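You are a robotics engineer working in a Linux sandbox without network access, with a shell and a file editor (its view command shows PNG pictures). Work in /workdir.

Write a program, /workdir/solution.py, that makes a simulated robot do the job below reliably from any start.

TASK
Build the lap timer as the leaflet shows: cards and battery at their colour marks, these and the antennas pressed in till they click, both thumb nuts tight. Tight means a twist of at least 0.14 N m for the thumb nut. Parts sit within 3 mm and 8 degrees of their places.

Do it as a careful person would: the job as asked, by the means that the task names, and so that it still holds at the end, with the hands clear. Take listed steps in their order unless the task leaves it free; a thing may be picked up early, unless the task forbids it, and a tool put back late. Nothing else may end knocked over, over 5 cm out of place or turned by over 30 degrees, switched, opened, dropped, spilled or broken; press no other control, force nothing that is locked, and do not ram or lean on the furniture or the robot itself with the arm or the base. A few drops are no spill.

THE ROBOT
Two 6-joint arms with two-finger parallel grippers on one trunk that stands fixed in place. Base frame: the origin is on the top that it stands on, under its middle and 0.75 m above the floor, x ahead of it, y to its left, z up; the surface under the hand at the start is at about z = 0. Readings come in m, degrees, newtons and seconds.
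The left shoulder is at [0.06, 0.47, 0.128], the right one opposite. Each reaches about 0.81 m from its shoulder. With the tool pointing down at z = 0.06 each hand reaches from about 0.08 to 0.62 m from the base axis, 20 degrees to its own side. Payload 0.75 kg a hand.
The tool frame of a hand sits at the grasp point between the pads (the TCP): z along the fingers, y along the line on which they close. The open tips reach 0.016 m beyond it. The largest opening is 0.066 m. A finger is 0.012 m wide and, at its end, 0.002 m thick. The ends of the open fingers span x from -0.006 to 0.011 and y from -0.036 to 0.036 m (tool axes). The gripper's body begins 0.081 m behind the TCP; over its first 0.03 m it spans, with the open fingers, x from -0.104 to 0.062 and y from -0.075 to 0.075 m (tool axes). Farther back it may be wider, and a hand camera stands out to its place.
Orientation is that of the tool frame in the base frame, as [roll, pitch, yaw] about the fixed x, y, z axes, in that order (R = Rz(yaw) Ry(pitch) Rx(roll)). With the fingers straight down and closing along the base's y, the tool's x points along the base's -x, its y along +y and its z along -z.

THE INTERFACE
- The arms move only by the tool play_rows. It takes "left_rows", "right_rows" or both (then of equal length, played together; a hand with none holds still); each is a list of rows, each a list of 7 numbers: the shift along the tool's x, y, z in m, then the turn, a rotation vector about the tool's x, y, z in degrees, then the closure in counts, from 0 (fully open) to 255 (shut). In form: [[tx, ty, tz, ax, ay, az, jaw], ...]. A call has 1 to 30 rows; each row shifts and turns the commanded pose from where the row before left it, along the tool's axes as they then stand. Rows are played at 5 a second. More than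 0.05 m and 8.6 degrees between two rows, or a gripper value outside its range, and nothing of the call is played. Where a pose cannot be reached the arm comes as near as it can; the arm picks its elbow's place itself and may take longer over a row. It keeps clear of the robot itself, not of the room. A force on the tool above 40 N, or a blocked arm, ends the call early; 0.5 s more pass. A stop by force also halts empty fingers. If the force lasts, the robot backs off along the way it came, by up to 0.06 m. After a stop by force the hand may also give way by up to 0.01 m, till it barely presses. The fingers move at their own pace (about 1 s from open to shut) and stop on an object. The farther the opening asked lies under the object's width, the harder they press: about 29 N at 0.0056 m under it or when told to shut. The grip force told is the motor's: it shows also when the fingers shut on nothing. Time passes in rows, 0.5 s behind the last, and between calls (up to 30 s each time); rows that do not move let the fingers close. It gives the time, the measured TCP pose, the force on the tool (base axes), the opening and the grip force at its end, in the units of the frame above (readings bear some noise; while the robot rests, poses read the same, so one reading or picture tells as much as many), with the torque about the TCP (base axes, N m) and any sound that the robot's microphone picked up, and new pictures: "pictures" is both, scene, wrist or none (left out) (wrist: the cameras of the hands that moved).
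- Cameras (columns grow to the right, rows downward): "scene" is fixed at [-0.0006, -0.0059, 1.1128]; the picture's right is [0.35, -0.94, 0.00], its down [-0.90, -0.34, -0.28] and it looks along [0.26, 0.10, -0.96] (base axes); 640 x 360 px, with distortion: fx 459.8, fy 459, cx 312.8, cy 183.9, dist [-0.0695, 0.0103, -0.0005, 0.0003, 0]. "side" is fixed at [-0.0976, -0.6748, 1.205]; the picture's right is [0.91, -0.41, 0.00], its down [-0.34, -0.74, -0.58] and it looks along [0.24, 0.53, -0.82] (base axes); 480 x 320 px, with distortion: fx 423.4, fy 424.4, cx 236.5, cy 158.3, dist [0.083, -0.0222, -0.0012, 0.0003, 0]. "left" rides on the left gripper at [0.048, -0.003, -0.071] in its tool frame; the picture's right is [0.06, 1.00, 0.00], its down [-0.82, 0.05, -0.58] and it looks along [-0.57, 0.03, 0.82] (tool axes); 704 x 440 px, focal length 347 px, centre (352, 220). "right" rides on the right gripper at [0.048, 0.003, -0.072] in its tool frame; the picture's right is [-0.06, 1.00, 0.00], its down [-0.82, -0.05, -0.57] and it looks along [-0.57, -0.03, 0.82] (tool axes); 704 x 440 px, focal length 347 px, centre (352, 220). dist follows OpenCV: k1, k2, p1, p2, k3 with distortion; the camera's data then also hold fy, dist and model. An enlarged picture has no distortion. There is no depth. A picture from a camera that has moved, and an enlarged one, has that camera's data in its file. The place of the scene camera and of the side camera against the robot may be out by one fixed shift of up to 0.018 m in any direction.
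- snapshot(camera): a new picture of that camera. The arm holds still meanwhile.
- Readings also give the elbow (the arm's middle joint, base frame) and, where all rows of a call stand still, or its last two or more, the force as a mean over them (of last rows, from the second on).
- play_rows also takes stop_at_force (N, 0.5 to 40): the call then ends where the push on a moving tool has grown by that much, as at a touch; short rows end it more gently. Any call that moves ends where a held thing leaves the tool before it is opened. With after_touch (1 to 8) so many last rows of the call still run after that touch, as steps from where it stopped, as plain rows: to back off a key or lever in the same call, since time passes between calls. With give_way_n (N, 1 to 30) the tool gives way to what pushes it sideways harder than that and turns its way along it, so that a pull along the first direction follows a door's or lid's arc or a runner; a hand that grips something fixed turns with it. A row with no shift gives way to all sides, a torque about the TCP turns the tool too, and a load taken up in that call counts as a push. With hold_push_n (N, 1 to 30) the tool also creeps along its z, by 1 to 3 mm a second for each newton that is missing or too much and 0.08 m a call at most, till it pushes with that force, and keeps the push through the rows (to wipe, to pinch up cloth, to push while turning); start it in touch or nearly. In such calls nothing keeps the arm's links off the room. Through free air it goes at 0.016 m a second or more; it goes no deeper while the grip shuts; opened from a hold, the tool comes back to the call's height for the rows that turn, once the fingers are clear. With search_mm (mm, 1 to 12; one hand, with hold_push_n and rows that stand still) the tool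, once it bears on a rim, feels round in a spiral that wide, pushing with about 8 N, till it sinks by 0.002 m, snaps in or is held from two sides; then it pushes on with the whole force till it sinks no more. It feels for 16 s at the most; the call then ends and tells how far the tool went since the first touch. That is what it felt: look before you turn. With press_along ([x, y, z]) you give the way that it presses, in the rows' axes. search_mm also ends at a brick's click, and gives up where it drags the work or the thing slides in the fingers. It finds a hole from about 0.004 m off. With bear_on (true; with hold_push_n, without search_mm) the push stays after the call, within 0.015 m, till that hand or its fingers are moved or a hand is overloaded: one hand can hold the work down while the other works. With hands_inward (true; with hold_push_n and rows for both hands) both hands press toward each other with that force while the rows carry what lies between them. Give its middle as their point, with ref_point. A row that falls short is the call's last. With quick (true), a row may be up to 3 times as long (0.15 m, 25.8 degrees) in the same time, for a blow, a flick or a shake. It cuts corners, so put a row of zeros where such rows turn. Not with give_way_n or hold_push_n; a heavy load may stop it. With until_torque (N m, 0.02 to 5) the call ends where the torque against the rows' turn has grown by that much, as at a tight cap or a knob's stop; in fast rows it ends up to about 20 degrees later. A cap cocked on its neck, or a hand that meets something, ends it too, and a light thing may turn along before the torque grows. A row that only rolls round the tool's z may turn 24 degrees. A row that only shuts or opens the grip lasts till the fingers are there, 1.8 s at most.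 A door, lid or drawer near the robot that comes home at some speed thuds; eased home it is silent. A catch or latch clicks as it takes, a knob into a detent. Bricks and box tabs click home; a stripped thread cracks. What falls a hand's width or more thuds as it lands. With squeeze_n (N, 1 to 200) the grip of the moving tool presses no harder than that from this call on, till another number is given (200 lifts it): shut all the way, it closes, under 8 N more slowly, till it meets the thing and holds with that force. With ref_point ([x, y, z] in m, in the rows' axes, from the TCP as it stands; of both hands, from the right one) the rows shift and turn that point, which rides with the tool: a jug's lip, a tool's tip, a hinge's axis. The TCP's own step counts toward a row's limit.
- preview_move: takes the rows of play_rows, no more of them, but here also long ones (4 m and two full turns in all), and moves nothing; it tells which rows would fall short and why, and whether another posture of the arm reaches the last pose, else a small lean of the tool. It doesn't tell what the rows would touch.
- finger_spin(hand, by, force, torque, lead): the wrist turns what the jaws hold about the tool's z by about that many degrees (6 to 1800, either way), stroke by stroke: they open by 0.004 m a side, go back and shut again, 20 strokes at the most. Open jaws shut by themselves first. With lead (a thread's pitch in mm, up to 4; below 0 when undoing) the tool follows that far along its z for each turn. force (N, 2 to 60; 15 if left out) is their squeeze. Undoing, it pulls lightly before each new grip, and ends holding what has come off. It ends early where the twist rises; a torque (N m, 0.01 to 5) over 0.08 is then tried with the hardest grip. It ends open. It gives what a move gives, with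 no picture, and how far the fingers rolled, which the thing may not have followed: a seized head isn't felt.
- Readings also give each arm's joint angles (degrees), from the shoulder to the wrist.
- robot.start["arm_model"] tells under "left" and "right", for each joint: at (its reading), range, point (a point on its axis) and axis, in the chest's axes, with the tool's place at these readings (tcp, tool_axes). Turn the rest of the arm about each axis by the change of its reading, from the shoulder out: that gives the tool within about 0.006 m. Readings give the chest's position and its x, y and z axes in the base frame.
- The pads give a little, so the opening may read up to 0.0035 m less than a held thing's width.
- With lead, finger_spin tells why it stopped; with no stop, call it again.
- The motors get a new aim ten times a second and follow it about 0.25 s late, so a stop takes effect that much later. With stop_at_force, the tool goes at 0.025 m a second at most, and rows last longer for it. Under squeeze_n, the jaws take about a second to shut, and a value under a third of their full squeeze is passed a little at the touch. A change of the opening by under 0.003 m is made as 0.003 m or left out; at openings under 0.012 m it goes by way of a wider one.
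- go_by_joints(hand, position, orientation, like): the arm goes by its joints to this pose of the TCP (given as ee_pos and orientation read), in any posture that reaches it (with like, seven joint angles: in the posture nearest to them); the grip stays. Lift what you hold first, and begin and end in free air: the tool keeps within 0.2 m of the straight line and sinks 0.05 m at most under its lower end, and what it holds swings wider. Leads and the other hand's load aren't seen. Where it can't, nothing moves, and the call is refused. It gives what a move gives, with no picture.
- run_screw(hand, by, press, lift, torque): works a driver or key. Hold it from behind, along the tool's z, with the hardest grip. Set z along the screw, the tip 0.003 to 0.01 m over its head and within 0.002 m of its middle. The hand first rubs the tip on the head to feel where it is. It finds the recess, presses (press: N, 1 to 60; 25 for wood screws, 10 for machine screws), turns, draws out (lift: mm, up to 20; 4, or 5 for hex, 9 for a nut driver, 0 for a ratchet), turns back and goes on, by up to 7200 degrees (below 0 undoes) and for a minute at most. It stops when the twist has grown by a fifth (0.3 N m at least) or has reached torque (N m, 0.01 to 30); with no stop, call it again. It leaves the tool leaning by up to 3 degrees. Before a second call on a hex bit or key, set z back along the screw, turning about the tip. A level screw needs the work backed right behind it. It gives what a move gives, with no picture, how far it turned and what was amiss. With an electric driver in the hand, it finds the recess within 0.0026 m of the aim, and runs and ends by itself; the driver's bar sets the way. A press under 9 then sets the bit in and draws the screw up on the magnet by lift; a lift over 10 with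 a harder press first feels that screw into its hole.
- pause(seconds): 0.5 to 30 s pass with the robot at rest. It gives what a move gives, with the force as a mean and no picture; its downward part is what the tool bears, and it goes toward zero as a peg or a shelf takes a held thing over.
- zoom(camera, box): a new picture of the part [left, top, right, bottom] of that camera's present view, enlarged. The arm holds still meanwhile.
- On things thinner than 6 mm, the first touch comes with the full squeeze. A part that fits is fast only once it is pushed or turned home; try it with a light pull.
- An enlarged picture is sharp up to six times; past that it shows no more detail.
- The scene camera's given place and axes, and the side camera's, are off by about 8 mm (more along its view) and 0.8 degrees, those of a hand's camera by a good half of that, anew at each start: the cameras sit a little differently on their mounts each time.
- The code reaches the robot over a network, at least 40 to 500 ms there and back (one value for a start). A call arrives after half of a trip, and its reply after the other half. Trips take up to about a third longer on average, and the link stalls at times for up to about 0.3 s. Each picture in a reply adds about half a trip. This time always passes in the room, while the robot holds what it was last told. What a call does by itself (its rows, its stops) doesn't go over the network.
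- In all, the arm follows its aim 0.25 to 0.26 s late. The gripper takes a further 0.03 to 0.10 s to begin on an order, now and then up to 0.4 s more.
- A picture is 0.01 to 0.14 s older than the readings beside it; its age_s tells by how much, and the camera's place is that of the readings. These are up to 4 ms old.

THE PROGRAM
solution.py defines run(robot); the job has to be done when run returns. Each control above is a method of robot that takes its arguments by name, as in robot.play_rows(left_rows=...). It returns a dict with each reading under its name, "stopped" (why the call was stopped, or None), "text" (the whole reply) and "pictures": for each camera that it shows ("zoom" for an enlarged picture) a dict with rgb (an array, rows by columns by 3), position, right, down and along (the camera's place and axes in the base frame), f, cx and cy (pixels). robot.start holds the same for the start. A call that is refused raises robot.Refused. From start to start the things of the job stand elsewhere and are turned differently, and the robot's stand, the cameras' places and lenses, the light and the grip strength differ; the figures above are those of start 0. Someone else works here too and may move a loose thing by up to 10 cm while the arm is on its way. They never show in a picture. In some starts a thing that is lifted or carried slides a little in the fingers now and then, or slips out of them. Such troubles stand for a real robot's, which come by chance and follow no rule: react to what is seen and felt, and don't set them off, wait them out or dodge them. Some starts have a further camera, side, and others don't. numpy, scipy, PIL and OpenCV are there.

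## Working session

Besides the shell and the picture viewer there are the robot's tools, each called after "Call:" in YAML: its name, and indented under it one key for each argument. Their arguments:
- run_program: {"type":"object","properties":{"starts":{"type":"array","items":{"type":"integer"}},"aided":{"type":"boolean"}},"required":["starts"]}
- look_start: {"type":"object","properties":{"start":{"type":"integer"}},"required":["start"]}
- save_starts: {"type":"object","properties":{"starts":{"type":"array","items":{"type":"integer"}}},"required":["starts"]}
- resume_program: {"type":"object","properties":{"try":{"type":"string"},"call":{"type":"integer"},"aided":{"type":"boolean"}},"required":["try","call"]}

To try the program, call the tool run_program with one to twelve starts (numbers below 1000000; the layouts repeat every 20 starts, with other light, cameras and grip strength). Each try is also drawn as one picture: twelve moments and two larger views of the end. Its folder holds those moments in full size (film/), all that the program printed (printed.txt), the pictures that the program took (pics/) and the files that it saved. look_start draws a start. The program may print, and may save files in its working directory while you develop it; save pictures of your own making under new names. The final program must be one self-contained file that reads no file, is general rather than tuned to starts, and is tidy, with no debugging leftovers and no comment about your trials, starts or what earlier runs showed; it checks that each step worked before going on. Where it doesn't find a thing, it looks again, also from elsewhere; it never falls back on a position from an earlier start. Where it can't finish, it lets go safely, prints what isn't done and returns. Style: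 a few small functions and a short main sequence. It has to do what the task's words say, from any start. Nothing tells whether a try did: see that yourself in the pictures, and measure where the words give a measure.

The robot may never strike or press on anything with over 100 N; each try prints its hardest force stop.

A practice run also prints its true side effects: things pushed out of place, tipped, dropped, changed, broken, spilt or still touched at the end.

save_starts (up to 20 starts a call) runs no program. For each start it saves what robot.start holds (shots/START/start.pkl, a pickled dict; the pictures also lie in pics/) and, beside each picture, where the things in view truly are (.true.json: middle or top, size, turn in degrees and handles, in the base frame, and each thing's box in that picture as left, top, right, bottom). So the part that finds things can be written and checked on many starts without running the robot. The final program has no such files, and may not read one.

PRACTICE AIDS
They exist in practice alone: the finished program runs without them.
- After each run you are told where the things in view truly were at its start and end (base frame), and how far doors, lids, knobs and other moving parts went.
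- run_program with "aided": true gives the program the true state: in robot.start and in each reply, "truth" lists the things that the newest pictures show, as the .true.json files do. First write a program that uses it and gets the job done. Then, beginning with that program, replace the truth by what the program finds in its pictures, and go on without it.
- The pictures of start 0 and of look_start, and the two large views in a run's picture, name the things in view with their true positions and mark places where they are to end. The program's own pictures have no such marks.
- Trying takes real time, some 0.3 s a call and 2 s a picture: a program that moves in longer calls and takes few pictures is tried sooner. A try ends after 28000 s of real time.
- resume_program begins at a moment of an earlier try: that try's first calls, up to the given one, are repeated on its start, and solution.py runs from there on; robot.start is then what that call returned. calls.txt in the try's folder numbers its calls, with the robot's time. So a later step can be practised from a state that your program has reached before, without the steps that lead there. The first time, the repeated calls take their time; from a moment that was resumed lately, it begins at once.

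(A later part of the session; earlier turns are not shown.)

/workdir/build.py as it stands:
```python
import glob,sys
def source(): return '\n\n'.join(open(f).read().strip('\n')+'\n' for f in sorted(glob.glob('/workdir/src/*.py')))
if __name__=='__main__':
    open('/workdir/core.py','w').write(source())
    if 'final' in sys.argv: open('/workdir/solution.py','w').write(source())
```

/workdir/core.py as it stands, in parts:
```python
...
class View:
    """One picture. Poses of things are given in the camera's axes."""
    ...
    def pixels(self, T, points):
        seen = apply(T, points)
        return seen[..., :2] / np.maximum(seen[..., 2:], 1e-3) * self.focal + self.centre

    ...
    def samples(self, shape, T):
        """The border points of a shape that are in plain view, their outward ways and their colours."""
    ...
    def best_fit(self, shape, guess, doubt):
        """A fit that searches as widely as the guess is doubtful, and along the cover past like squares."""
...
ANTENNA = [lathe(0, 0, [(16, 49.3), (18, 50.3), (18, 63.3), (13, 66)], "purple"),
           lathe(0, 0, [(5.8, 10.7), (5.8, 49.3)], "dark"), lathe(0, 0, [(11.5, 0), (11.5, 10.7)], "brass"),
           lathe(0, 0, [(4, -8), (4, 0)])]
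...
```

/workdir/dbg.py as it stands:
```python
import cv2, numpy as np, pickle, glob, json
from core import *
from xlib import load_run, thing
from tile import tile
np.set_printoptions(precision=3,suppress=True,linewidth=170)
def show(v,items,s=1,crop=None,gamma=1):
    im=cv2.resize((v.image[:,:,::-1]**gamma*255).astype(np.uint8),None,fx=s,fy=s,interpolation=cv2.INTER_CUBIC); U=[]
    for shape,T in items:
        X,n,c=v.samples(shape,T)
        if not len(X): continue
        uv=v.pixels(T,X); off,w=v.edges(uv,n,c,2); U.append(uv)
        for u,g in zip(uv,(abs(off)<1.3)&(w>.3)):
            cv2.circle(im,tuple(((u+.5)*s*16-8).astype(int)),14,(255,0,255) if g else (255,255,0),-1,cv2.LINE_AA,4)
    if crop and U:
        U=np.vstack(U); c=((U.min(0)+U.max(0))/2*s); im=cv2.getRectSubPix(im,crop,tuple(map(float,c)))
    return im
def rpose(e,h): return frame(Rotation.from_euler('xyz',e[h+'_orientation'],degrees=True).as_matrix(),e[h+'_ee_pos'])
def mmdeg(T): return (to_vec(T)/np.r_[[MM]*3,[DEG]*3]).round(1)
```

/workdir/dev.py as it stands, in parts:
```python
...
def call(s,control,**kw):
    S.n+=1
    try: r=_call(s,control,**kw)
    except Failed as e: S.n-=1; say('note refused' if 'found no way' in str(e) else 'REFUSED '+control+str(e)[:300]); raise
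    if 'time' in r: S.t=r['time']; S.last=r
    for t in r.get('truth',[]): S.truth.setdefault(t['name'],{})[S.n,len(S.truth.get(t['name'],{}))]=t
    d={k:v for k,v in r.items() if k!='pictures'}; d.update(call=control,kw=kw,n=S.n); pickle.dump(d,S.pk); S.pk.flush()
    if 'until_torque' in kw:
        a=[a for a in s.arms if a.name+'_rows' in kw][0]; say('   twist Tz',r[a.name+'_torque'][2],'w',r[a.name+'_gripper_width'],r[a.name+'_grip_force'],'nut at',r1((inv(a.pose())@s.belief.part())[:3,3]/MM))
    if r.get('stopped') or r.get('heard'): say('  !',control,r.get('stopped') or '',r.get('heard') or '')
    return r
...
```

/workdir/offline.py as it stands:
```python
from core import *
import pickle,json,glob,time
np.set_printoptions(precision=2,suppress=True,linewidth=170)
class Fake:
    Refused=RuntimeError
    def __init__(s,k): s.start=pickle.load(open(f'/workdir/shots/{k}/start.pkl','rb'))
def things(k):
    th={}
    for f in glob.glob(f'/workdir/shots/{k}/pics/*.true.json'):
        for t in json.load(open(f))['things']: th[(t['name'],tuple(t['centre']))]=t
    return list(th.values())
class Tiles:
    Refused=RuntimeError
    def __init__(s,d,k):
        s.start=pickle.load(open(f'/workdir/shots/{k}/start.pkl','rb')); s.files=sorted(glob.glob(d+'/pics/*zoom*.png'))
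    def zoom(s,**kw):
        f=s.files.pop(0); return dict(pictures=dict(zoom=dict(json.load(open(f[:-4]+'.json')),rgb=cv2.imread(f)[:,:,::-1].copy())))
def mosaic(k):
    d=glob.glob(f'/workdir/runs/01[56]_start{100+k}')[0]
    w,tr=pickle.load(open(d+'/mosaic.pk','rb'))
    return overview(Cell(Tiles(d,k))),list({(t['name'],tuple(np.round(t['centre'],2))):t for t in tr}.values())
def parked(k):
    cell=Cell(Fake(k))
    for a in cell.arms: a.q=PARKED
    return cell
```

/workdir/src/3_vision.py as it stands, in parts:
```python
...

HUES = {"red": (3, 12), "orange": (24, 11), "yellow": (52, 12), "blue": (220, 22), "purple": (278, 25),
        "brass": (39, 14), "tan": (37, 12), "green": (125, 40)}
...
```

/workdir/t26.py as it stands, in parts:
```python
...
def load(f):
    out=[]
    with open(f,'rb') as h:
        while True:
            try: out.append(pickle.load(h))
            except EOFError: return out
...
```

```bash
cd /workdir; python3 lg.py 040 | sed 's/note refused//g' | grep -E "^040|<|BAD|END|p8.*p8" | cut -c1-260 | head -40; ls runs/040_start373 | head -60; cat ov.py; cat t5.py | head -50
```

```text
040_start333 SURV SURV 
  510 thumb nut 2 right w20 tilt15 BAD516part0/74 <516 FAILED the thumb nut 2 is not where it was> SURV 
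  949 antenna 4 right w18 tilt0 p8:1.2(-0.4,0.8) p12:1.1 p16:1.0 SNAP p20:-0.3 p24:-0.3 END 995 t1373 lands 104
040_start353 SURV SURV 
  985 antenna 4 right w18 tilt0 p8:0.9(0.1,0.6) p12:0.7 SNAP p16:-0.2 p20:-0.4 END 1022 t1701 lands 110
040_start359 SURV SURV 
  903 antenna 4 right w18 tilt0 p8:1.1(1.5,0.2) p12:1.1 p16:0.8 p20:0.8 SNAP p24:-0.1 p28:-0.2 END 944 t1297 lands 100
040_start373 SURV SURV 
  206 battery left w44 tilt0 BAD215part104/219 <215 FAILED the battery is not where it was> SURV 
  228 battery left w44 tilt0 BAD235part76/191 <235 FAILED the battery is not where it was> SURV 
  907 antenna 2 right w18 tilt0 BAD924part49/131 <924 FAILED the antenna 2 is not where it was> SURV BAD950part51/127 <950 FAILED the antenna 2 is not where it was> SURV p8:0.6(1.5,1.1) p12:0.5 p16:0.4 SNAP p20:-0.5 p24:-0.6 
  997 antenna 3 right w18 tilt0 BAD1015part49/125 <1015 FAILED the antenna 3 is not where it was> SURV p8:0.7(-0.3,1.2) p12:0.6 SNAP p16:-0.6 p20:-0.6 
  1061 antenna 4 right w18 tilt0 p8:1.1(-0.9,1.2) p12:0.8 SNAP p16:-0.4 p20:-0.4 END 1109 t1763 lands 106
calls.txt
ck_0.pk
ck_1.pk
ck_10.pk
ck_11.pk
ck_2.pk
ck_3.pk
ck_4.pk
ck_5.pk
ck_6.pk
ck_7.pk
ck_8.pk
ck_9.pk
ck_n6.pk
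ck_n7.pk
d0013_over.jpg
d0014_fingers.jpg
d0017_base.jpg
d0020_base.jpg
d0023_base.jpg
d0025_base.jpg
d0028_base.jpg
d0031_fingers.jpg
d0034_base.jpg
d0037_base.jpg
d0040_base.jpg
d0043_base.jpg
d0046_base.jpg
d0057_over.jpg
d0061_part.jpg
d0065_part.jpg
d0077_base.jpg
d0077_part.jpg
d0096_part.jpg
d0101_part.jpg
d0113_base.jpg
d0113_part.jpg
d0141_part.jpg
d0145_part.jpg
d0157_base.jpg
d0157_part.jpg
d0175_part.jpg
d0180_part.jpg
d0192_base.jpg
d0192_part.jpg
d0211_part.jpg
d0215_part.jpg
d0228_over.jpg
d0231_part.jpg
d0235_part.jpg
d0248_over.jpg
d0251_part.jpg
d0256_part.jpg
d0266_part.jpg
d0270_part.jpg
d0274_part.jpg
d0287_base.jpg
d0287_part.jpg
d0312_cover.jpg
d0317_cover.jpg
"""overviews of a run rebuilt from its pictures: views(run) -> {call: View}"""
import glob,json,re,cv2,numpy as np,core
def pic(path):
    d=json.load(open(path[:-4]+'.json')); d['rgb']=cv2.imread(path)[:,:,::-1].copy(); return d
class Fake:
    scene_size=(360,640)
    def __init__(s,files): s.files=iter(files)
    def call(s,*a,**k): return {'pictures':{'zoom':pic(next(s.files))}}
def groups(run):
    fs=sorted(glob.glob(f'/workdir/runs/{run}/pics/*_zoom.png'),key=lambda f:int(f.split('/')[-1].split('_')[0]))
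    return {int(fs[i+8].split('/')[-1].split('_')[0]):fs[i:i+9] for i in range(0,len(fs)-8,9)}
def view(files): return core.overview(Fake(files))
def files(run,L):
    """call number -> picture file"""
    fs=sorted([f for f in glob.glob(f'/workdir/runs/{run}/pics/*.png') if not f.split('/')[-1].startswith('000_')],key=lambda f:int(f.split('/')[-1].split('_')[0]))
    ns=[n for n in L if L[n]['call']=='zoom' or L[n]['kw'].get('pictures')]
    assert len(ns)==len(fs),(len(ns),len(fs)); return dict(zip(ns,fs))
"""cache surveyed cells"""
from offline import *
import sys,core
for k in map(int,sys.argv[1:]):
    v,tr=mosaic(k); cell=parked(k); t0=time.time()
    core.overview=lambda c:v
    b=[t for t in tr if t['name']=='timer base'][0]
    survey(cell)
    d=[b['centre'][0]-cell.belief.of('base')[0],b['centre'][1]-cell.belief.of('base')[1]]
    cell.belief.restart('base',[*b['centre'][:2],b['yaw']*DEG],BASE_CREEP*0)
    cell.belief.learn(v,BASE,lambda:inv(v.told_pose@from_vec(cell.belief.of('scene')))@cell.belief.base())
    survey(cell); out=[]
    for th in cell.parts:
        c=apply(th.pose,(th.low+th.high)/2); nm=th.name.split()[-1] if 'card' in th.name else th.name.rstrip(' 1234')
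        out.append(min([norm(c-t['centre']) for t in tr if nm in t['name'] and 'holder' not in t['name']]+[9])/MM)
    print(k,f'{time.time()-t0:.0f}s',np.array(d)/MM,np.round(out),flush=True)
    cell.robot=None; pickle.dump(cell,open(f'v/cell{k}.pk','wb'))
```

```bash
cd /workdir; ls runs/040_start373 | grep -E "^f" | head -20; cat > t35.py <<'E'
import pickle,sys,cv2,numpy as np,core,glob
for f in sorted(glob.glob('runs/040_start373/f*_part.pk')):
    d=pickle.load(open(f,'rb'))
    print(f,type(d),[type(x).__name__ for x in d] if isinstance(d,(tuple,list)) else list(d))
E
python3 build.py; python3 t35.py; grep -n "\.pk" dev.py | head; grep -n "ANTENNA\b" -B1 -A6 src/2_shapes.py | head -60
```

```text
f0211_part.pk
f0215_part.pk
f0231_part.pk
f0235_part.pk
f0251_part.pk
f0256_part.pk
f0287_base.pk
f0781_part.pk
f0884_part.pk
f0924_part.pk
f0948_part.pk
f0950_part.pk
f0975_part.pk
f0977_part.pk
f1015_part.pk
f1042_part.pk
f1067_part.pk
f1071_part.pk
f1084_part.pk
film
runs/040_start373/f0211_part.pk <class 'tuple'> ['ndarray', 'float', 'ndarray', 'list', 'list']
runs/040_start373/f0215_part.pk <class 'tuple'> ['ndarray', 'float', 'ndarray', 'list', 'list']
runs/040_start373/f0231_part.pk <class 'tuple'> ['ndarray', 'float', 'ndarray', 'list', 'list']
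runs/040_start373/f0235_part.pk <class 'tuple'> ['ndarray', 'float', 'ndarray', 'list', 'list']
runs/040_start373/f0251_part.pk <class 'tuple'> ['ndarray', 'float', 'ndarray', 'list', 'list']
runs/040_start373/f0256_part.pk <class 'tuple'> ['ndarray', 'float', 'ndarray', 'list', 'list']
runs/040_start373/f0781_part.pk <class 'tuple'> ['ndarray', 'float', 'ndarray', 'list', 'list']
runs/040_start373/f0884_part.pk <class 'tuple'> ['ndarray', 'float', 'ndarray', 'list', 'list']
runs/040_start373/f0924_part.pk <class 'tuple'> ['ndarray', 'float', 'ndarray', 'list', 'list']
runs/040_start373/f0948_part.pk <class 'tuple'> ['ndarray', 'float', 'ndarray', 'list', 'list']
runs/040_start373/f0950_part.pk <class 'tuple'> ['ndarray', 'float', 'ndarray', 'list', 'list']
runs/040_start373/f0975_part.pk <class 'tuple'> ['ndarray', 'float', 'ndarray', 'list', 'list']
runs/040_start373/f0977_part.pk <class 'tuple'> ['ndarray', 'float', 'ndarray', 'list', 'list']
runs/040_start373/f1015_part.pk <class 'tuple'> ['ndarray', 'float', 'ndarray', 'list', 'list']
runs/040_start373/f1042_part.pk <class 'tuple'> ['ndarray', 'float', 'ndarray', 'list', 'list']
runs/040_start373/f1067_part.pk <class 'tuple'> ['ndarray', 'float', 'ndarray', 'list', 'list']
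runs/040_start373/f1071_part.pk <class 'tuple'> ['ndarray', 'float', 'ndarray', 'list', 'list']
runs/040_start373/f1084_part.pk <class 'tuple'> ['ndarray', 'float', 'ndarray', 'list', 'list']
17:    d={k:v for k,v in r.items() if k!='pictures'}; d.update(call=control,kw=kw,n=S.n); pickle.dump(d,S.pk); S.pk.flush()
33:    if view.image.shape[1]<1000 and (f.share<.62 or f is not fits[0]): pickle.dump((np.uint8(view.image*255+.5),view.focal,view.centre,view.blockers,args),open(f'f{S.n:04d}_{tag}.pk','wb'))
90:    r=cell.robot; cell.robot=None; pickle.dump((cell,S.n,S.t),open(f'ck_{tag}.pk','wb')); cell.robot=r; say(f't{S.t:.0f} CHECKPOINT',tag)
101:    S.txt=open('log.txt','w',buffering=1); S.pk=open('log.pk','wb'); S.stop=stop; S.pics=pics
108:        if not hasattr(a,'lens'): a.lens=View(pickle.load(open('/workdir/shots/0/start.pkl','rb'))['pictures'][a.name])
```

```bash
cd /workdir; sed -n 22,40p dev.py; grep -n "ANTENNA" src/*.py | head; cat > t35.py <<'E'
import pickle,sys,cv2,numpy as np,core,glob
from core import *
def load(f):
    im,fo,ce,bl,args=pickle.load(open(f,'rb'))
    v=View.__new__(View); v.image=im.astype(np.float32)/255; v.focal,v.centre,v.blockers,v.maps=fo,ce,bl,{}
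    return v,args
if __name__=='__main__':
  tiles=[]
  for n in ('0924','0950','1015','0884'):
    v,args=load(f'runs/040_start373/f{n}_part.pk')
    guess,doubt=args[-1][-2:]
    fit=v.best_fit(ANTENNA,guess,doubt)
    pts,ac,col=v.samples(ANTENNA,fit.pose); uv=v.pixels(fit.pose,pts)
    inside=cv2.remap(cv2.GaussianBlur(v.image,(0,0),.8),np.float32(uv-3*ac)[None],None,cv2.INTER_LINEAR)[0]
    for c in set(col):
        hsv=cv2.cvtColor(inside[col==c][None],cv2.COLOR_RGB2HSV)[0]
        print(n,fit.hits,fit.count,c,(col==c).sum(),np.percentile(hsv,[15,50,85],axis=0).T.round(2).tolist())
    c=uv.mean(0).astype(int); im=np.uint8(v.image*255)[:,:,::-1]
    im=cv2.copyMakeBorder(im,100,100,100,100,0)[c[1]:c[1]+200,c[0]:c[0]+200]
    tiles.append(cv2.resize(im,None,fx=2,fy=2))
  cv2.imwrite('v/ant373.png',np.hstack(tiles))
E
python3 t35.py
```

```text
Cell.call=call
_learn=Belief.learn
def learn(s,view,shape,fn,name=None,*a,**kw):
    fits=[]; bf=view.best_fit
    args=[]
    def spy(*a): args.append(a); fits.append(bf(*a)); return fits[-1]
    view.best_fit=spy; g=fn(); ok=_learn(s,view,shape,fn,name,*a,**kw); del view.best_fit
    T=fn(); f=min(fits,key=lambda f:norm(to_vec(inv(T)@f.pose)*[1,1,1,.02,.02,.02]))
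    tag='base' if shape[0] is BASE[0] else 'fingers' if not isinstance(shape[0],Solid) else 'cover' if shape is COVER else 'part'
    say(f'   see {tag} {f.hits}/{f.count}',"" if ok else "BAD",'J%d'%(f is not fits[0]) if len(fits)>1 else '',r1(mmdeg(inv(g)@f.pose)),'| res',r1(mmdeg(inv(T)@f.pose)))
    if S.pics and view.image.shape[1]<1000: cv2.imwrite(f'd{S.n:04d}_{tag}.jpg',show(view,[(shape,f.pose)],1.5),[1,80])
    if view.image.shape[1]<1000 and (f.share<.62 or f is not fits[0]): pickle.dump((np.uint8(view.image*255+.5),view.focal,view.centre,view.blockers,args),open(f'f{S.n:04d}_{tag}.pk','wb'))
    return ok
Belief.learn=learn
def wrap(name,describe=lambda *a:''):
    f=getattr(core,name)
    def g(*a,**k):
        say(f't{S.t:.0f}',name.upper(),describe(*a)); return f(*a,**k)
    setattr(core,name,g)
src/4_parts.py:26:ANTENNA = [lathe(0, 0, [(16, 49.3), (18, 50.3), (18, 63.3), (13, 66)], "purple"),
src/4_parts.py:125:    looks = f"antenna {number + 1}", ANTENNA, rests, 12, ("purple", 19, 0, 0, 57)
src/8_finding.py:117:    for shape in (NUT, ANTENNA):
src/A_main.py:8:    if cell.base_slid and part.shape is ANTENNA:
0924 53 127 purple 66 [[299.99, 308.15, 318.5], [0.29, 0.38, 0.64], [0.15, 0.37, 0.39]]
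0924 53 127 brass 34 [[34.53, 40.38, 46.37], [0.22, 0.53, 0.57], [0.41, 0.58, 0.96]]
0924 53 127 dark 27 [[32.68, 35.71, 39.61], [0.37, 0.43, 0.52], [0.24, 0.26, 0.3]]
0950 51 127 purple 68 [[296.78, 309.78, 321.91], [0.27, 0.37, 0.65], [0.14, 0.38, 0.4]]
0950 51 127 brass 34 [[31.58, 34.47, 44.16], [0.22, 0.57, 0.63], [0.4, 0.6, 1.0]]
0950 51 127 dark 27 [[28.21, 30.35, 36.16], [0.4, 0.47, 0.55], [0.23, 0.26, 0.3]]
1015 60 168 purple 86 [[52.35, 76.37, 299.44], [0.24, 0.28, 0.58], [0.15, 0.26, 0.51]]
1015 60 168 brass 38 [[31.81, 33.31, 36.38], [0.35, 0.57, 0.68], [0.47, 0.56, 0.84]]
1015 60 168 dark 44 [[31.48, 33.64, 307.35], [0.37, 0.39, 0.44], [0.23, 0.26, 0.33]]
0884 53 130 purple 71 [[293.97, 311.74, 326.05], [0.28, 0.37, 0.75], [0.1, 0.23, 0.34]]
0884 53 130 brass 34 [[32.08, 32.69, 33.62], [0.53, 0.63, 0.82], [0.27, 0.4, 0.53]]
0884 53 130 dark 27 [[31.65, 33.04, 33.74], [0.34, 0.38, 0.47], [0.2, 0.23, 0.23]]
```

```bash
cd /workdir; sed -i 's/"purple": (278, 25)/"purple": (288, 35)/' src/3_vision.py; python3 build.py; python3 t35.py | grep purple; (OMP_NUM_THREADS=1 python3 t5.py 0 1 2 3 4 5 6 7 8 9 > v/t5a.txt 2>&1 & OMP_NUM_THREADS=1 python3 t5.py 10 11 12 13 14 15 16 17 18 19 > v/t5b.txt 2>&1; wait); cat v/t5a.txt v/t5b.txt
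```

```text
0924 80 133 purple 72 [[296.82, 308.79, 319.49], [0.27, 0.38, 0.66], [0.13, 0.37, 0.4]]
0950 70 116 purple 57 [[305.19, 311.82, 321.41], [0.29, 0.34, 0.44], [0.25, 0.38, 0.4]]
1015 81 132 purple 73 [[298.49, 312.6, 323.33], [0.27, 0.37, 0.74], [0.07, 0.24, 0.35]]
0884 80 132 purple 71 [[294.55, 312.26, 322.78], [0.27, 0.38, 0.75], [0.09, 0.22, 0.35]]
0 44s [-8.88 14.29] [2. 1. 1. 2. 2. 1. 1. 1. 1. 1. 1. 2.]
1 48s [-10.82   4.88] [1. 1. 1. 1. 2. 1. 1. 1. 1. 2. 2. 1.]
2 45s [-17.03  16.13] [2. 1. 2. 3. 2. 3. 3. 4. 2. 3. 3. 4.]
3 41s [-3.59 14.02] [1. 1. 1. 1. 1. 1. 1. 1. 2. 2. 2. 2.]
4 50s [8.43 5.55] [2. 3. 2. 3. 2. 2. 2. 2. 1. 2. 2. 2.]
5 36s [-10.17   6.07] [3. 3. 3. 3. 3. 4. 1. 1. 0. 1. 1. 1.]
6 38s [-9.37 -3.79] [2. 3. 3. 2. 2. 1. 1. 2. 1. 2. 1. 1.]
7 40s [27.08 -1.79] [1. 2. 1. 2. 2. 2. 2. 2. 2. 2. 2. 3.]
8 37s [-7.69  2.86] [1. 1. 1. 1. 0. 1. 3. 2. 2. 3. 3. 3.]
9 42s [  7.79 -17.67] [1. 1. 1. 1. 2. 1. 1. 2. 1. 2. 2. 1.]
10 51s [10.81 -0.01] [1. 2. 2. 2. 2. 2. 1. 1. 1. 1. 2. 1.]
11 55s [-9.8   6.58] [1. 1. 1. 1. 1. 1. 2. 1. 1. 1. 1. 1.]
12 46s [ 2.65 -6.15] [3. 3. 3. 4. 2. 4. 2. 1. 2. 2. 2. 2.]
13 44s [7.67 7.76] [2. 2. 2. 2. 1. 1. 2. 2. 1. 1. 1. 2.]
14 40s [-5.49 -2.32] [3. 2. 2. 2. 2. 2. 1. 2. 1. 1. 1. 1.]
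15 37s [7.16 5.43] [3. 4. 3. 3. 2. 3. 2. 2. 3. 2. 2. 3.]
16 42s [ 6.39 -1.97] [2. 1. 2. 2. 1. 2. 1. 1. 0. 1. 1. 1.]
17 39s [-8.17  3.23] [2. 3. 2. 2. 1. 3. 2. 3. 3. 3. 3. 3.]
18 46s [20.48  5.06] [3. 3. 3. 2. 4. 2. 3. 4. 3. 3. 5. 4.]
19 41s [11.67 14.56] [2. 3. 2. 2. 2. 3. 2. 3. 1. 1. 2. 3.]
```

```bash
cd /workdir; python3 build.py final; cp solution.py keep/solution_041.py; rm -rf keep/src_041; cp -r src keep/src_041; awk 'length>120' solution.py | wc -l; grep -nE "open\(|pickle|imread|imwrite|truth|np\.load|json" solution.py; grep -nE "^import|^from" solution.py; python3 -m pyflakes solution.py 2>/dev/null; python3 -c "import solution; print('ok', solution.run)"; grep -n "#" solution.py | head -30; ls runs | sed 's/.*start//' | sort -n | uniq | tr '\n' ' '; echo
```

```text
0
2:import functools
3:import itertools
5:import cv2
6:import numpy as np
7:from numpy.linalg import inv, norm
8:from scipy.ndimage import gaussian_filter1d
9:from scipy.spatial import ConvexHull
10:from scipy.spatial.transform import Rotation
ok <function run at 0x7fdfc491b7e0>
20:# ---------------------------------------------------------------- geometry
77:# ---------------------------------------------------------------- kinematics
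111:# ---------------------------------------------------------------- shapes (given in mm)
231:# ---------------------------------------------------------------- vision
434:# ---------------------------------------------------------------- the parts (origin: middle of the face they sit on)
562:# ---------------------------------------------------------------- what is known of the robot and the work
661:# ---------------------------------------------------------------- arms
817:# ---------------------------------------------------------------- planning
1015:# ---------------------------------------------------------------- the workplace
1145:# ---------------------------------------------------------------- finding things
1304:# ---------------------------------------------------------------- actions
1648:# ---------------------------------------------------------------- the job
0 3 18 20 40 60 100 101 102 103 104 105 106 107 108 109 110 111 112 113 114 115 116 117 118 119 201 202 203 204 205 209 212 213 214 219 224 226 227 228 229 230 231 232 233 239 240 244 247 250 252 253 255 256 257 258 260 261 262 263 265 266 269 272 277 278 281 282 283 285 286 288 289 292 294 297 298 299 300 304 307 310 311 312 313 315 316 319 320 321 322 323 325 326 328 329 333 334 337 338 340 342 344 347 350 351 353 355 356 359 373 
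```

Call:
run_program:
  starts: [361,365,366,368,369,372,393,374,377,379]

```text
start 361: the program ran to its end; ended at 1327 s after 952 calls; force stops 0; side effects: none; picture: runs/041_start361/film.png
truly, at the start (base frame, m): timer base middle [0.346, -0.08, 0.031], turned -90.0 degrees; timer cover middle [0.352, 0.191, 0.02], turned -81.0 degrees; receiver card middle [0.227, 0.197, 0.025], turned 173.0 degrees; receiver card middle [0.236, 0.273, 0.025], turned 173.0 degrees; receiver card middle [0.223, 0.16, 0.026], turned 174.0 degrees; receiver card middle [0.231, 0.235, 0.025], turned 174.0 degrees; timer battery middle [0.218, -0.051, 0.011], turned -99.0 degrees; thumb nut middle [0.223, -0.144, 0.007], turned 5.0 degrees; thumb nut middle [0.212, -0.239, 0.007], turned -21.0 degrees; antenna middle [0.383, -0.266, 0.043], turned -169.0 degrees; antenna middle [0.392, -0.314, 0.043], turned -169.0 degrees; antenna middle [0.401, -0.361, 0.043], turned -169.0 degrees; antenna middle [0.411, -0.408, 0.043], turned -169.0 degrees; card holder middle [0.23, 0.194, 0.007], turned -96.0 degrees; leaflet middle [0.61, 0.002, 0.133], turned -88.0 degrees; antenna holder middle [0.397, -0.337, 0.007], turned -79.0 degrees
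truly, at the end (base frame, m): timer base middle [0.338, -0.08, 0.031], turned -92.0 degrees; timer cover middle [0.32, -0.08, 0.036], turned -92.0 degrees; receiver card middle [0.322, 0.001, 0.029], turned 178.0 degrees; receiver card middle [0.321, -0.035, 0.029], turned -1.0 degrees; receiver card middle [0.319, -0.071, 0.029], turned 178.0 degrees; receiver card middle [0.318, -0.107, 0.029], turned 179.0 degrees; timer battery middle [0.318, -0.151, 0.03], turned 178.0 degrees; thumb nut middle [0.323, 0.033, 0.061], turned -30.0 degrees; thumb nut middle [0.316, -0.191, 0.062], turned -168.0 degrees; antenna middle [0.378, 0.0, 0.045], turned -12.0 degrees; antenna middle [0.376, -0.054, 0.045], turned -68.0 degrees; antenna middle [0.375, -0.108, 0.045], turned -141.0 degrees; antenna middle [0.373, -0.162, 0.045], turned -119.0 degrees; cracked boom middle [0.268, 0.591, 0.024], turned -82.0 degrees; antenna holder middle [0.395, -0.338, 0.007], turned -79.0 degrees; card holder middle [0.227, 0.195, 0.007], turned -96.0 degrees
cover: there is no view of the base
thumb nut 1: the thumb nut 1 is not where it was

start 365: the program ran to its end; ended at 1364 s after 1052 calls; force stops 0; side effects: none; picture: runs/041_start365/film.png
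truly, at the start (base frame, m): timer base middle [0.256, -0.035, 0.031], turned 178.0 degrees; timer cover middle [0.349, 0.295, 0.02], turned 92.0 degrees; receiver card middle [0.233, 0.2, 0.025], turned 171.0 degrees; receiver card middle [0.244, 0.275, 0.025], turned 171.0 degrees; receiver card middle [0.227, 0.163, 0.026], turned 172.0 degrees; receiver card middle [0.238, 0.238, 0.025], turned 172.0 degrees; timer battery middle [0.039, 0.131, 0.011], turned -3.0 degrees; thumb nut middle [0.197, -0.139, 0.007], turned -5.0 degrees; thumb nut middle [0.108, -0.193, 0.007], turned -7.0 degrees; antenna middle [0.366, -0.177, 0.043], turned 171.0 degrees; antenna middle [0.359, -0.224, 0.043], turned 171.0 degrees; antenna middle [0.351, -0.272, 0.043], turned 171.0 degrees; antenna middle [0.344, -0.319, 0.043], turned 171.0 degrees; antenna holder middle [0.355, -0.248, 0.007], turned -99.0 degrees; card holder middle [0.235, 0.196, 0.007], turned -98.0 degrees; leaflet middle [0.528, -0.055, 0.133], turned -93.0 degrees
truly, at the end (base frame, m): timer base middle [0.256, -0.04, 0.031], turned 176.0 degrees; timer cover middle [0.257, -0.022, 0.036], turned 176.0 degrees; receiver card middle [0.338, -0.027, 0.029], turned 86.0 degrees; receiver card middle [0.302, -0.024, 0.029], turned -94.0 degrees; receiver card middle [0.266, -0.022, 0.029], turned -94.0 degrees; receiver card middle [0.23, -0.02, 0.029], turned -94.0 degrees; timer battery middle [0.186, -0.017, 0.029], turned 86.0 degrees; thumb nut middle [0.369, -0.029, 0.061], turned -161.0 degrees; thumb nut middle [0.146, -0.014, 0.062], turned 119.0 degrees; antenna middle [0.335, -0.083, 0.045], turned 130.0 degrees; antenna middle [0.281, -0.079, 0.045], turned 170.0 degrees; antenna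 middle [0.227, -0.076, 0.045], turned 120.0 degrees; antenna middle [0.173, -0.072, 0.045], turned -57.0 degrees; cracked boom middle [0.218, 0.691, 0.024], turned -82.0 degrees; card holder middle [0.23, 0.199, 0.007], turned -98.0 degrees; antenna holder middle [0.353, -0.25, 0.007], turned -99.0 degrees
thumb nut 1: the thumb nut 1 is not where it was

start 366: the program ran to its end; ended at 1238 s after 888 calls; force stops 0; side effects: none; picture: runs/041_start366/film.png
truly, at the start (base frame, m): timer base middle [0.29, -0.059, 0.031], turned -175.0 degrees; timer cover middle [0.373, 0.212, 0.02], turned -83.0 degrees; receiver card middle [0.26, 0.27, 0.025], turned -176.0 degrees; receiver card middle [0.254, 0.346, 0.025], turned -176.0 degrees; receiver card middle [0.263, 0.233, 0.026], turned -176.0 degrees; receiver card middle [0.257, 0.308, 0.025], turned -176.0 degrees; timer battery middle [0.262, 0.086, 0.011], turned 157.0 degrees; thumb nut middle [0.105, -0.11, 0.007], turned 123.0 degrees; thumb nut middle [0.172, -0.203, 0.007], turned -8.0 degrees; antenna middle [0.339, -0.209, 0.043], turned -167.0 degrees; antenna middle [0.35, -0.256, 0.043], turned -167.0 degrees; antenna middle [0.36, -0.302, 0.043], turned -167.0 degrees; antenna middle [0.371, -0.349, 0.043], turned -167.0 degrees; card holder middle [0.263, 0.267, 0.007], turned -86.0 degrees; leaflet middle [0.553, -0.005, 0.133], turned -85.0 degrees; antenna holder middle [0.355, -0.279, 0.007], turned -77.0 degrees
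truly, at the end (base frame, m): timer base middle [0.289, -0.064, 0.031], turned -174.0 degrees; timer cover middle [0.287, -0.046, 0.036], turned 6.0 degrees; receiver card middle [0.367, -0.037, 0.029], turned -84.0 degrees; receiver card middle [0.331, -0.04, 0.029], turned 96.0 degrees; receiver card middle [0.295, -0.044, 0.029], turned 96.0 degrees; receiver card middle [0.259, -0.048, 0.029], turned -84.0 degrees; timer battery middle [0.215, -0.052, 0.029], turned 96.0 degrees; thumb nut middle [0.176, -0.056, 0.062], turned -170.0 degrees; thumb nut middle [0.398, -0.034, 0.061], turned -172.0 degrees; antenna middle [0.373, -0.092, 0.045], turned -91.0 degrees; antenna middle [0.32, -0.098, 0.045], turned -149.0 degrees; antenna middle [0.266, -0.103, 0.045], turned -118.0 degrees; antenna middle [0.212, -0.109, 0.045], turned -67.0 degrees; cracked boom middle [0.218, 0.691, 0.024], turned -82.0 degrees; card holder middle [0.259, 0.266, 0.007], turned -86.0 degrees; antenna holder middle [0.354, -0.279, 0.007], turned -77.0 degrees

start 368: the program ran to its end; ended at 1304 s after 1006 calls; force stops 0; side effects: none; picture: runs/041_start368/film.png
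truly, at the start (base frame, m): timer base middle [0.222, 0.026, 0.031], turned 21.0 degrees; timer cover middle [0.371, 0.277, 0.02], turned 110.0 degrees; receiver card middle [0.134, 0.3, 0.026], turned 165.0 degrees; receiver card middle [0.154, 0.373, 0.025], turned 165.0 degrees; receiver card middle [0.124, 0.264, 0.026], turned 165.0 degrees; receiver card middle [0.144, 0.337, 0.025], turned 165.0 degrees; timer battery middle [0.248, 0.195, 0.011], turned -11.0 degrees; thumb nut middle [0.222, -0.131, 0.007], turned -144.0 degrees; thumb nut middle [0.234, -0.179, 0.007], turned 116.0 degrees; antenna middle [0.326, -0.153, 0.043], turned -167.0 degrees; antenna middle [0.337, -0.2, 0.043], turned -167.0 degrees; antenna middle [0.347, -0.247, 0.043], turned -167.0 degrees; antenna middle [0.358, -0.293, 0.043], turned -167.0 degrees; leaflet middle [0.556, 0.074, 0.133], turned -90.0 degrees; card holder middle [0.136, 0.296, 0.007], turned -105.0 degrees; antenna holder middle [0.342, -0.223, 0.007], turned -77.0 degrees
truly, at the end (base frame, m): timer base middle [0.222, 0.029, 0.031], turned 22.0 degrees; timer cover middle [0.229, 0.012, 0.036], turned 22.0 degrees; receiver card middle [0.155, -0.018, 0.029], turned 112.0 degrees; receiver card middle [0.188, -0.005, 0.029], turned 112.0 degrees; receiver card middle [0.222, 0.008, 0.029], turned 112.0 degrees; receiver card middle [0.255, 0.022, 0.029], turned 112.0 degrees; timer battery middle [0.296, 0.038, 0.029], turned -68.0 degrees; thumb nut middle [0.125, -0.03, 0.061], turned 68.0 degrees; thumb nut middle [0.333, 0.052, 0.062], turned -84.0 degrees; antenna middle [0.133, 0.033, 0.045], turned -59.0 degrees; antenna middle [0.184, 0.053, 0.045], turned 167.0 degrees; antenna middle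 [0.234, 0.073, 0.045], turned 97.0 degrees; antenna middle [0.284, 0.093, 0.045], turned -94.0 degrees; card holder middle [0.133, 0.297, 0.007], turned -105.0 degrees; cracked boom middle [0.218, 0.741, 0.024], turned -82.0 degrees; antenna holder middle [0.34, -0.225, 0.007], turned -77.0 degrees
yellow card: the hand did not get round the yellow card

start 369: the program ran to its end; ended at 1386 s after 1026 calls; force stops 0; side effects: none; picture: runs/041_start369/film.png
truly, at the start (base frame, m): timer base middle [0.296, -0.13, 0.031], turned -90.0 degrees; timer cover middle [0.054, 0.194, 0.02], turned -70.0 degrees; receiver card middle [0.26, 0.162, 0.026], turned -171.0 degrees; receiver card middle [0.248, 0.237, 0.025], turned -171.0 degrees; receiver card middle [0.266, 0.125, 0.026], turned -171.0 degrees; receiver card middle [0.254, 0.2, 0.025], turned -171.0 degrees; timer battery middle [0.17, -0.014, 0.011], turned 37.0 degrees; thumb nut middle [0.133, -0.148, 0.007], turned 21.0 degrees; thumb nut middle [0.155, -0.377, 0.007], turned -102.0 degrees; antenna middle [0.297, -0.327, 0.043], turned -166.0 degrees; antenna middle [0.308, -0.374, 0.043], turned -166.0 degrees; antenna middle [0.319, -0.421, 0.043], turned -166.0 degrees; antenna middle [0.331, -0.467, 0.043], turned -166.0 degrees; card holder middle [0.264, 0.159, 0.007], turned -81.0 degrees; antenna holder middle [0.314, -0.397, 0.007], turned -76.0 degrees; leaflet middle [0.533, -0.189, 0.133], turned -100.0 degrees
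truly, at the end (base frame, m): timer base middle [0.288, -0.124, 0.031], turned -93.0 degrees; timer cover middle [0.27, -0.123, 0.036], turned -93.0 degrees; receiver card middle [0.274, -0.043, 0.029], turned 178.0 degrees; receiver card middle [0.272, -0.079, 0.029], turned -3.0 degrees; receiver card middle [0.27, -0.115, 0.029], turned 177.0 degrees; receiver card middle [0.268, -0.151, 0.029], turned 177.0 degrees; timer battery middle [0.266, -0.195, 0.03], turned 177.0 degrees; thumb nut middle [0.276, -0.011, 0.061], turned -138.0 degrees; thumb nut middle [0.263, -0.235, 0.062], turned 167.0 degrees; antenna middle [0.33, -0.045, 0.045], turned 152.0 degrees; antenna middle [0.327, -0.099, 0.045], turned -136.0 degrees; antenna middle [0.324, -0.153, 0.045], turned -114.0 degrees; antenna middle [0.321, -0.207, 0.045], turned -117.0 degrees; cracked boom middle [0.218, 0.541, 0.024], turned -82.0 degrees; antenna holder middle [0.312, -0.398, 0.007], turned -76.0 degrees; boom middle [0.243, 0.751, 0.024], turned -120.0 degrees
thumb nut 1: the thumb nut 1 is not where it was

start 372: the program ran to its end; ended at 1998 s after 1247 calls; force stops 0; side effects: none; picture: runs/041_start372/film.png
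truly, at the start (base frame, m): timer base middle [0.206, -0.163, 0.031], turned -176.0 degrees; timer cover middle [0.327, 0.357, 0.02], turned -172.0 degrees; receiver card middle [0.268, 0.176, 0.026], turned 171.0 degrees; receiver card middle [0.28, 0.251, 0.025], turned 170.0 degrees; receiver card middle [0.262, 0.139, 0.026], turned 171.0 degrees; receiver card middle [0.274, 0.214, 0.025], turned 171.0 degrees; timer battery middle [0.144, 0.035, 0.011], turned 85.0 degrees; thumb nut middle [0.246, -0.328, 0.007], turned -136.0 degrees; thumb nut middle [0.159, -0.391, 0.007], turned 58.0 degrees; antenna middle [0.332, -0.268, 0.043], turned 180.0 degrees; antenna middle [0.332, -0.316, 0.043], turned 180.0 degrees; antenna middle [0.332, -0.364, 0.043], turned 180.0 degrees; antenna middle [0.332, -0.412, 0.043], turned 180.0 degrees; antenna holder middle [0.332, -0.34, 0.007], turned -90.0 degrees; cracked boom middle [0.218, 0.591, 0.024], turned -82.0 degrees; card holder middle [0.271, 0.172, 0.007], turned -99.0 degrees
truly, at the end (base frame, m): timer base middle [0.207, -0.167, 0.031], turned -175.0 degrees; timer cover middle [0.205, -0.149, 0.036], turned 5.0 degrees; receiver card middle [0.285, -0.141, 0.029], turned 94.0 degrees; receiver card middle [0.249, -0.144, 0.029], turned 95.0 degrees; receiver card middle [0.213, -0.148, 0.029], turned 94.0 degrees; receiver card middle [0.177, -0.151, 0.029], turned 95.0 degrees; timer battery middle [0.134, -0.155, 0.029], turned 95.0 degrees; thumb nut middle [0.317, -0.138, 0.061], turned 95.0 degrees; thumb nut middle [0.094, -0.158, 0.062], turned 77.0 degrees; antenna middle [0.291, -0.197, 0.045], turned -161.0 degrees; antenna middle [0.237, -0.202, 0.045], turned 140.0 degrees; antenna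 middle [0.183, -0.206, 0.045], turned -81.0 degrees; antenna middle [0.129, -0.211, 0.045], turned -124.0 degrees; cracked boom middle [0.218, 0.591, 0.024], turned -82.0 degrees; antenna holder middle [0.33, -0.341, 0.007], turned -90.0 degrees; boom middle [0.242, 0.801, 0.024], turned -120.0 degrees
orange card: the orange card twists in the fingers
battery: stopped (right hand): the held thing left the tool; the commanded pose is now the measured one
cover: stopped (right hand): the held thing left the tool; the commanded pose is now the measured one
thumb nut 2: the hand did not get round the thumb nut 2

start 393: the program ran to its end; ended at 1429 s after 989 calls; force stops 0; side effects: none; picture: runs/041_start393/film.png
truly, at the start (base frame, m): timer base middle [0.201, 0.006, 0.031], turned 179.0 degrees; timer cover middle [0.452, 0.186, 0.02], turned 9.0 degrees; receiver card middle [0.206, 0.224, 0.025], turned 179.0 degrees; receiver card middle [0.206, 0.3, 0.025], turned 179.0 degrees; receiver card middle [0.205, 0.186, 0.026], turned 180.0 degrees; receiver card middle [0.206, 0.262, 0.025], turned 180.0 degrees; timer battery middle [0.266, 0.169, 0.011], turned -91.0 degrees; thumb nut middle [0.163, -0.284, 0.007], turned 98.0 degrees; thumb nut middle [0.054, -0.201, 0.007], turned -6.0 degrees; antenna middle [0.246, -0.132, 0.043], turned -177.0 degrees; antenna middle [0.248, -0.18, 0.043], turned -177.0 degrees; antenna middle [0.25, -0.228, 0.043], turned -177.0 degrees; antenna middle [0.252, -0.276, 0.043], turned -177.0 degrees; card holder middle [0.209, 0.22, 0.007], turned -90.0 degrees; antenna holder middle [0.249, -0.204, 0.007], turned -87.0 degrees; leaflet middle [0.499, -0.135, 0.133], turned -94.0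 degrees
truly, at the end (base frame, m): timer base middle [0.207, 0.013, 0.031], turned 178.0 degrees; timer cover middle [0.207, 0.031, 0.036], turned -2.0 degrees; receiver card middle [0.288, 0.03, 0.029], turned -92.0 degrees; receiver card middle [0.252, 0.031, 0.029], turned -92.0 degrees; receiver card middle [0.216, 0.032, 0.029], turned -92.0 degrees; receiver card middle [0.18, 0.033, 0.029], turned -92.0 degrees; timer battery middle [0.136, 0.034, 0.03], turned 88.0 degrees; thumb nut middle [0.096, 0.036, 0.062], turned 18.0 degrees; thumb nut middle [0.32, 0.029, 0.061], turned -166.0 degrees; antenna middle [0.287, -0.026, 0.045], turned -174.0 degrees; antenna middle [0.233, -0.025, 0.045], turned 122.0 degrees; antenna middle [0.179, -0.023, 0.045], turned -148.0 degrees; antenna middle [0.125, -0.021, 0.045], turned -144.0 degrees; cracked boom middle [0.168, 0.591, 0.024], turned -82.0 degrees; card holder middle [0.207, 0.221, 0.007], turned -90.0 degrees; antenna holder middle [0.247, -0.207, 0.007], turned -87.0 degrees

start 374: the program ran to its end; ended at 1347 s after 941 calls; force stops 0; side effects: none; picture: runs/041_start374/film.png
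truly, at the start (base frame, m): timer base middle [0.145, -0.15, 0.031], turned 92.0 degrees; timer cover middle [0.427, 0.329, 0.02], turned -79.0 degrees; receiver card middle [0.143, 0.209, 0.025], turned 165.0 degrees; receiver card middle [0.162, 0.283, 0.025], turned 165.0 degrees; receiver card middle [0.134, 0.173, 0.026], turned 166.0 degrees; receiver card middle [0.152, 0.246, 0.025], turned 166.0 degrees; timer battery middle [0.272, 0.056, 0.011], turned 169.0 degrees; thumb nut middle [0.241, -0.232, 0.007], turned -25.0 degrees; thumb nut middle [0.278, -0.162, 0.007], turned -173.0 degrees; antenna middle [0.332, -0.218, 0.043], turned 180.0 degrees; antenna middle [0.332, -0.266, 0.043], turned 180.0 degrees; antenna middle [0.332, -0.314, 0.043], turned 180.0 degrees; antenna middle [0.332, -0.362, 0.043], turned 180.0 degrees; leaflet middle [0.478, -0.093, 0.133], turned -89.0 degrees; antenna holder middle [0.332, -0.29, 0.007], turned -90.0 degrees; card holder middle [0.145, 0.205, 0.007], turned -104.0 degrees
truly, at the end (base frame, m): timer base middle [0.137, -0.154, 0.031], turned 88.0 degrees; timer cover middle [0.156, -0.154, 0.036], turned -92.0 degrees; receiver card middle [0.153, -0.234, 0.03], turned 178.0 degrees; receiver card middle [0.155, -0.198, 0.029], turned -1.0 degrees; receiver card middle [0.156, -0.162, 0.029], turned 179.0 degrees; receiver card middle [0.157, -0.126, 0.029], turned -1.0 degrees; timer battery middle [0.158, -0.082, 0.029], turned -2.0 degrees; thumb nut middle [0.153, -0.266, 0.061], turned -136.0 degrees; thumb nut middle [0.16, -0.042, 0.062], turned -25.0 degrees; antenna middle [0.098, -0.234, 0.045], turned -61.0 degrees; antenna middle [0.099, -0.18, 0.045], turned -71.0 degrees; antenna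 middle [0.101, -0.126, 0.045], turned -109.0 degrees; antenna middle [0.103, -0.072, 0.045], turned -169.0 degrees; cracked boom middle [0.218, 0.641, 0.024], turned -82.0 degrees; antenna holder middle [0.331, -0.291, 0.007], turned -90.0 degrees; card holder middle [0.142, 0.206, 0.007], turned -104.0 degrees

start 377: the program ran to its end; ended at 1496 s after 927 calls; force stops 0; side effects: none; picture: runs/041_start377/film.png
truly, at the start (base frame, m): timer base middle [0.3, 0.05, 0.031], turned -23.0 degrees; timer cover middle [0.361, 0.334, 0.02], turned 76.0 degrees; receiver card middle [0.214, 0.312, 0.026], turned 166.0 degrees; receiver card middle [0.233, 0.386, 0.026], turned 166.0 degrees; receiver card middle [0.205, 0.275, 0.026], turned 166.0 degrees; receiver card middle [0.223, 0.349, 0.026], turned 166.0 degrees; timer battery middle [0.194, 0.233, 0.026], turned 166.0 degrees; thumb nut middle [0.234, -0.165, 0.007], turned 67.0 degrees; thumb nut middle [0.131, -0.169, 0.007], turned -97.0 degrees; antenna middle [0.452, -0.178, 0.043], turned 159.0 degrees; antenna middle [0.435, -0.222, 0.043], turned 159.0 degrees; antenna middle [0.418, -0.267, 0.043], turned 159.0 degrees; antenna middle [0.401, -0.312, 0.043], turned 159.0 degrees; card holder middle [0.213, 0.308, 0.007], turned -104.0 degrees; antenna holder middle [0.426, -0.245, 0.007], turned -111.0 degrees; leaflet middle [0.592, 0.105, 0.133], turned -88.0 degrees
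truly, at the end (base frame, m): timer base middle [0.299, 0.054, 0.031], turned -27.0 degrees; timer cover middle [0.291, 0.038, 0.036], turned 153.0 degrees; receiver card middle [0.251, 0.057, 0.029], turned -117.0 degrees; receiver card middle [0.316, 0.025, 0.029], turned -117.0 degrees; thumb nut middle [0.191, 0.088, 0.061], turned -113.0 degrees; thumb nut middle [0.39, -0.013, 0.062], turned 84.0 degrees; antenna middle [0.244, 0.124, 0.045], turned 167.0 degrees; antenna middle [0.292, 0.099, 0.045], turned 154.0 degrees; antenna middle [0.34, 0.075, 0.045], turned 174.0 degrees; antenna middle [0.388, 0.05, 0.045], turned 174.0 degrees; card holder middle [0.213, 0.309, 0.007], turned -104.0 degrees; cracked boom middle [0.268, 0.691, 0.024], turned -82.0 degrees; antenna holder middle [0.425, -0.246, 0.007], turned -111.0 degrees

start 379: the program ran to its end; ended at 1818 s after 1240 calls; force stops 0; side effects: none; picture: runs/041_start379/film.png
truly, at the start (base frame, m): timer base middle [0.321, -0.101, 0.031], turned -164.0 degrees; timer cover middle [0.523, 0.127, 0.02], turned -3.0 degrees; receiver card middle [0.265, 0.18, 0.025], turned 170.0 degrees; receiver card middle [0.277, 0.255, 0.025], turned 170.0 degrees; receiver card middle [0.258, 0.143, 0.026], turned 171.0 degrees; receiver card middle [0.271, 0.217, 0.025], turned 171.0 degrees; timer battery middle [0.152, -0.066, 0.011], turned 113.0 degrees; thumb nut middle [0.263, -0.282, 0.007], turned -57.0 degrees; thumb nut middle [0.168, -0.401, 0.007], turned -121.0 degrees; antenna middle [0.358, -0.253, 0.043], turned -162.0 degrees; antenna middle [0.373, -0.298, 0.043], turned -162.0 degrees; antenna middle [0.387, -0.344, 0.043], turned -162.0 degrees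; antenna middle [0.402, -0.39, 0.043], turned -162.0 degrees; card holder middle [0.267, 0.176, 0.007], turned -99.0 degrees; antenna holder middle [0.38, -0.321, 0.007], turned -72.0 degrees; leaflet middle [0.609, -0.221, 0.133], turned -93.0 degrees
truly, at the end (base frame, m): timer base middle [0.322, -0.105, 0.031], turned -163.0 degrees; timer cover middle [0.316, -0.087, 0.036], turned -163.0 degrees; receiver card middle [0.359, -0.074, 0.03], turned -73.0 degrees; receiver card middle [0.324, -0.084, 0.029], turned 107.0 degrees; receiver card middle [0.29, -0.095, 0.029], turned -72.0 degrees; timer battery middle [0.248, -0.108, 0.029], turned 107.0 degrees; thumb nut middle [0.423, -0.053, 0.061], turned -179.0 degrees; thumb nut middle [0.209, -0.12, 0.062], turned -112.0 degrees; antenna middle [0.41, -0.116, 0.045], turned -154.0 degrees; antenna middle [0.359, -0.132, 0.045], turned -75.0 degrees; antenna middle [0.307, -0.148, 0.045], turned -142.0 degrees; antenna middle [0.255, -0.164, 0.045], turned -115.0 degrees; cracked boom middle [0.268, 0.541, 0.024], turned -82.0 degrees; antenna holder middle [0.378, -0.322, 0.007], turned -73.0 degrees; card holder middle [0.265, 0.177, 0.007], turned -100.0 degrees
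yellow card: the yellow card does not go in
yellow card: the yellow card is not where it was
cover: the cover is not where it was
```

```bash
cd /workdir; ls runs/041_start377 runs/041_start377/film; for s in 361 365 366 368 369 372 393 374 377 379; do echo "== $s: $(grep -c . runs/041_start$s/printed.txt) lines; not done: $(grep -c 'Not done' runs/041_start$s/printed.txt)"; done; head -c 1500 runs/041_start377/calls.txt; grep -n "snap\|click" runs/041_start377/calls.txt | head -3
```

```text
runs/041_start377:
calls.txt
film
film.png
pics
printed.txt
solution.py

runs/041_start377/film:
00_0s.png
01_55s.png
02_106s.png
03_177s.png
04_245s.png
05_338s.png
06_521s.png
07_724s.png
08_903s.png
09_1054s.png
10_1306s.png
11_1496s.png
== 361: 2 lines; not done: 0
== 365: 1 lines; not done: 0
== 366: 0 lines; not done: 0
== 368: 1 lines; not done: 0
== 369: 1 lines; not done: 0
== 372: 4 lines; not done: 0
== 393: 0 lines; not done: 0
== 374: 0 lines; not done: 0
== 377: 0 lines; not done: 0
== 379: 3 lines; not done: 0
1 1.9 s go_by_joints
2 3.7 s go_by_joints
3 6.1 s go_by_joints
4 8.2 s go_by_joints
5 8.5 s zoom
6 9.0 s zoom
7 9.4 s zoom
8 9.9 s zoom
9 10.4 s zoom
10 11.0 s zoom
11 11.4 s zoom
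12 12.0 s zoom
13 12.5 s zoom
14 36.8 s play_rows
15 39.3 s go_by_joints
16 41.0 s go_by_joints
17 42.0 s play_rows
18 45.7 s go_by_joints
19 48.0 s go_by_joints
20 49.0 s play_rows
21 52.9 s go_by_joints
22 55.1 s go_by_joints
23 57.4 s go_by_joints
24 58.4 s play_rows
25 61.4 s go_by_joints
26 63.3 s go_by_joints
27 64.3 s play_rows
28 67.6 s go_by_joints
29 69.6 s go_by_joints
30 70.7 s play_rows
31 73.5 s go_by_joints
32 75.3 s go_by_joints
33 76.3 s play_rows
34 78.9 s go_by_joints
35 80.7 s go_by_joints
36 81.7 s play_rows
37 86.1 s go_by_joints
38 88.8 s go_by_joints
39 89.8 s play_rows
40 92.9 s go_by_joints
41 95.0 s go_by_joints
42 96.1 s play_rows
43 98.3 s go_by_joints
44 101.0 s go_by_joints
45 102.2 s go_by_joints
46 103.2 s play_rows
47 105.9 s go_by_joints
48 107.6 s go_by_joints
49 108.6 s play_rows
50 111.3 s go_by_joints
51 113.1 s go_by_joints
52 113.5 s zoom
53 113.9 s zoom
54 114.5 s zoom
55 115.0 s zoom
56 115.4 s zoom
57 115.9 s zoom
58 116.4 s zoom
59 116.8 s zoom
60 117.3 s zoom
61 143.0 s play_rows
62 146.1 s go_by_joints
63 147.1 s play_rows
64 148.5 s go_by_joints
65 149.5 s go_by_joints
66 150.7 s go_by_joints
67 151.8 s play_rows
68 153.1 s go_by_joints
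69 154.2 s go_by_joints
70 155.3 s go_by_joints
71 156.3 s go_by_joints
72 157.7 s play_rows
73 158.8 s go_by_joints
```

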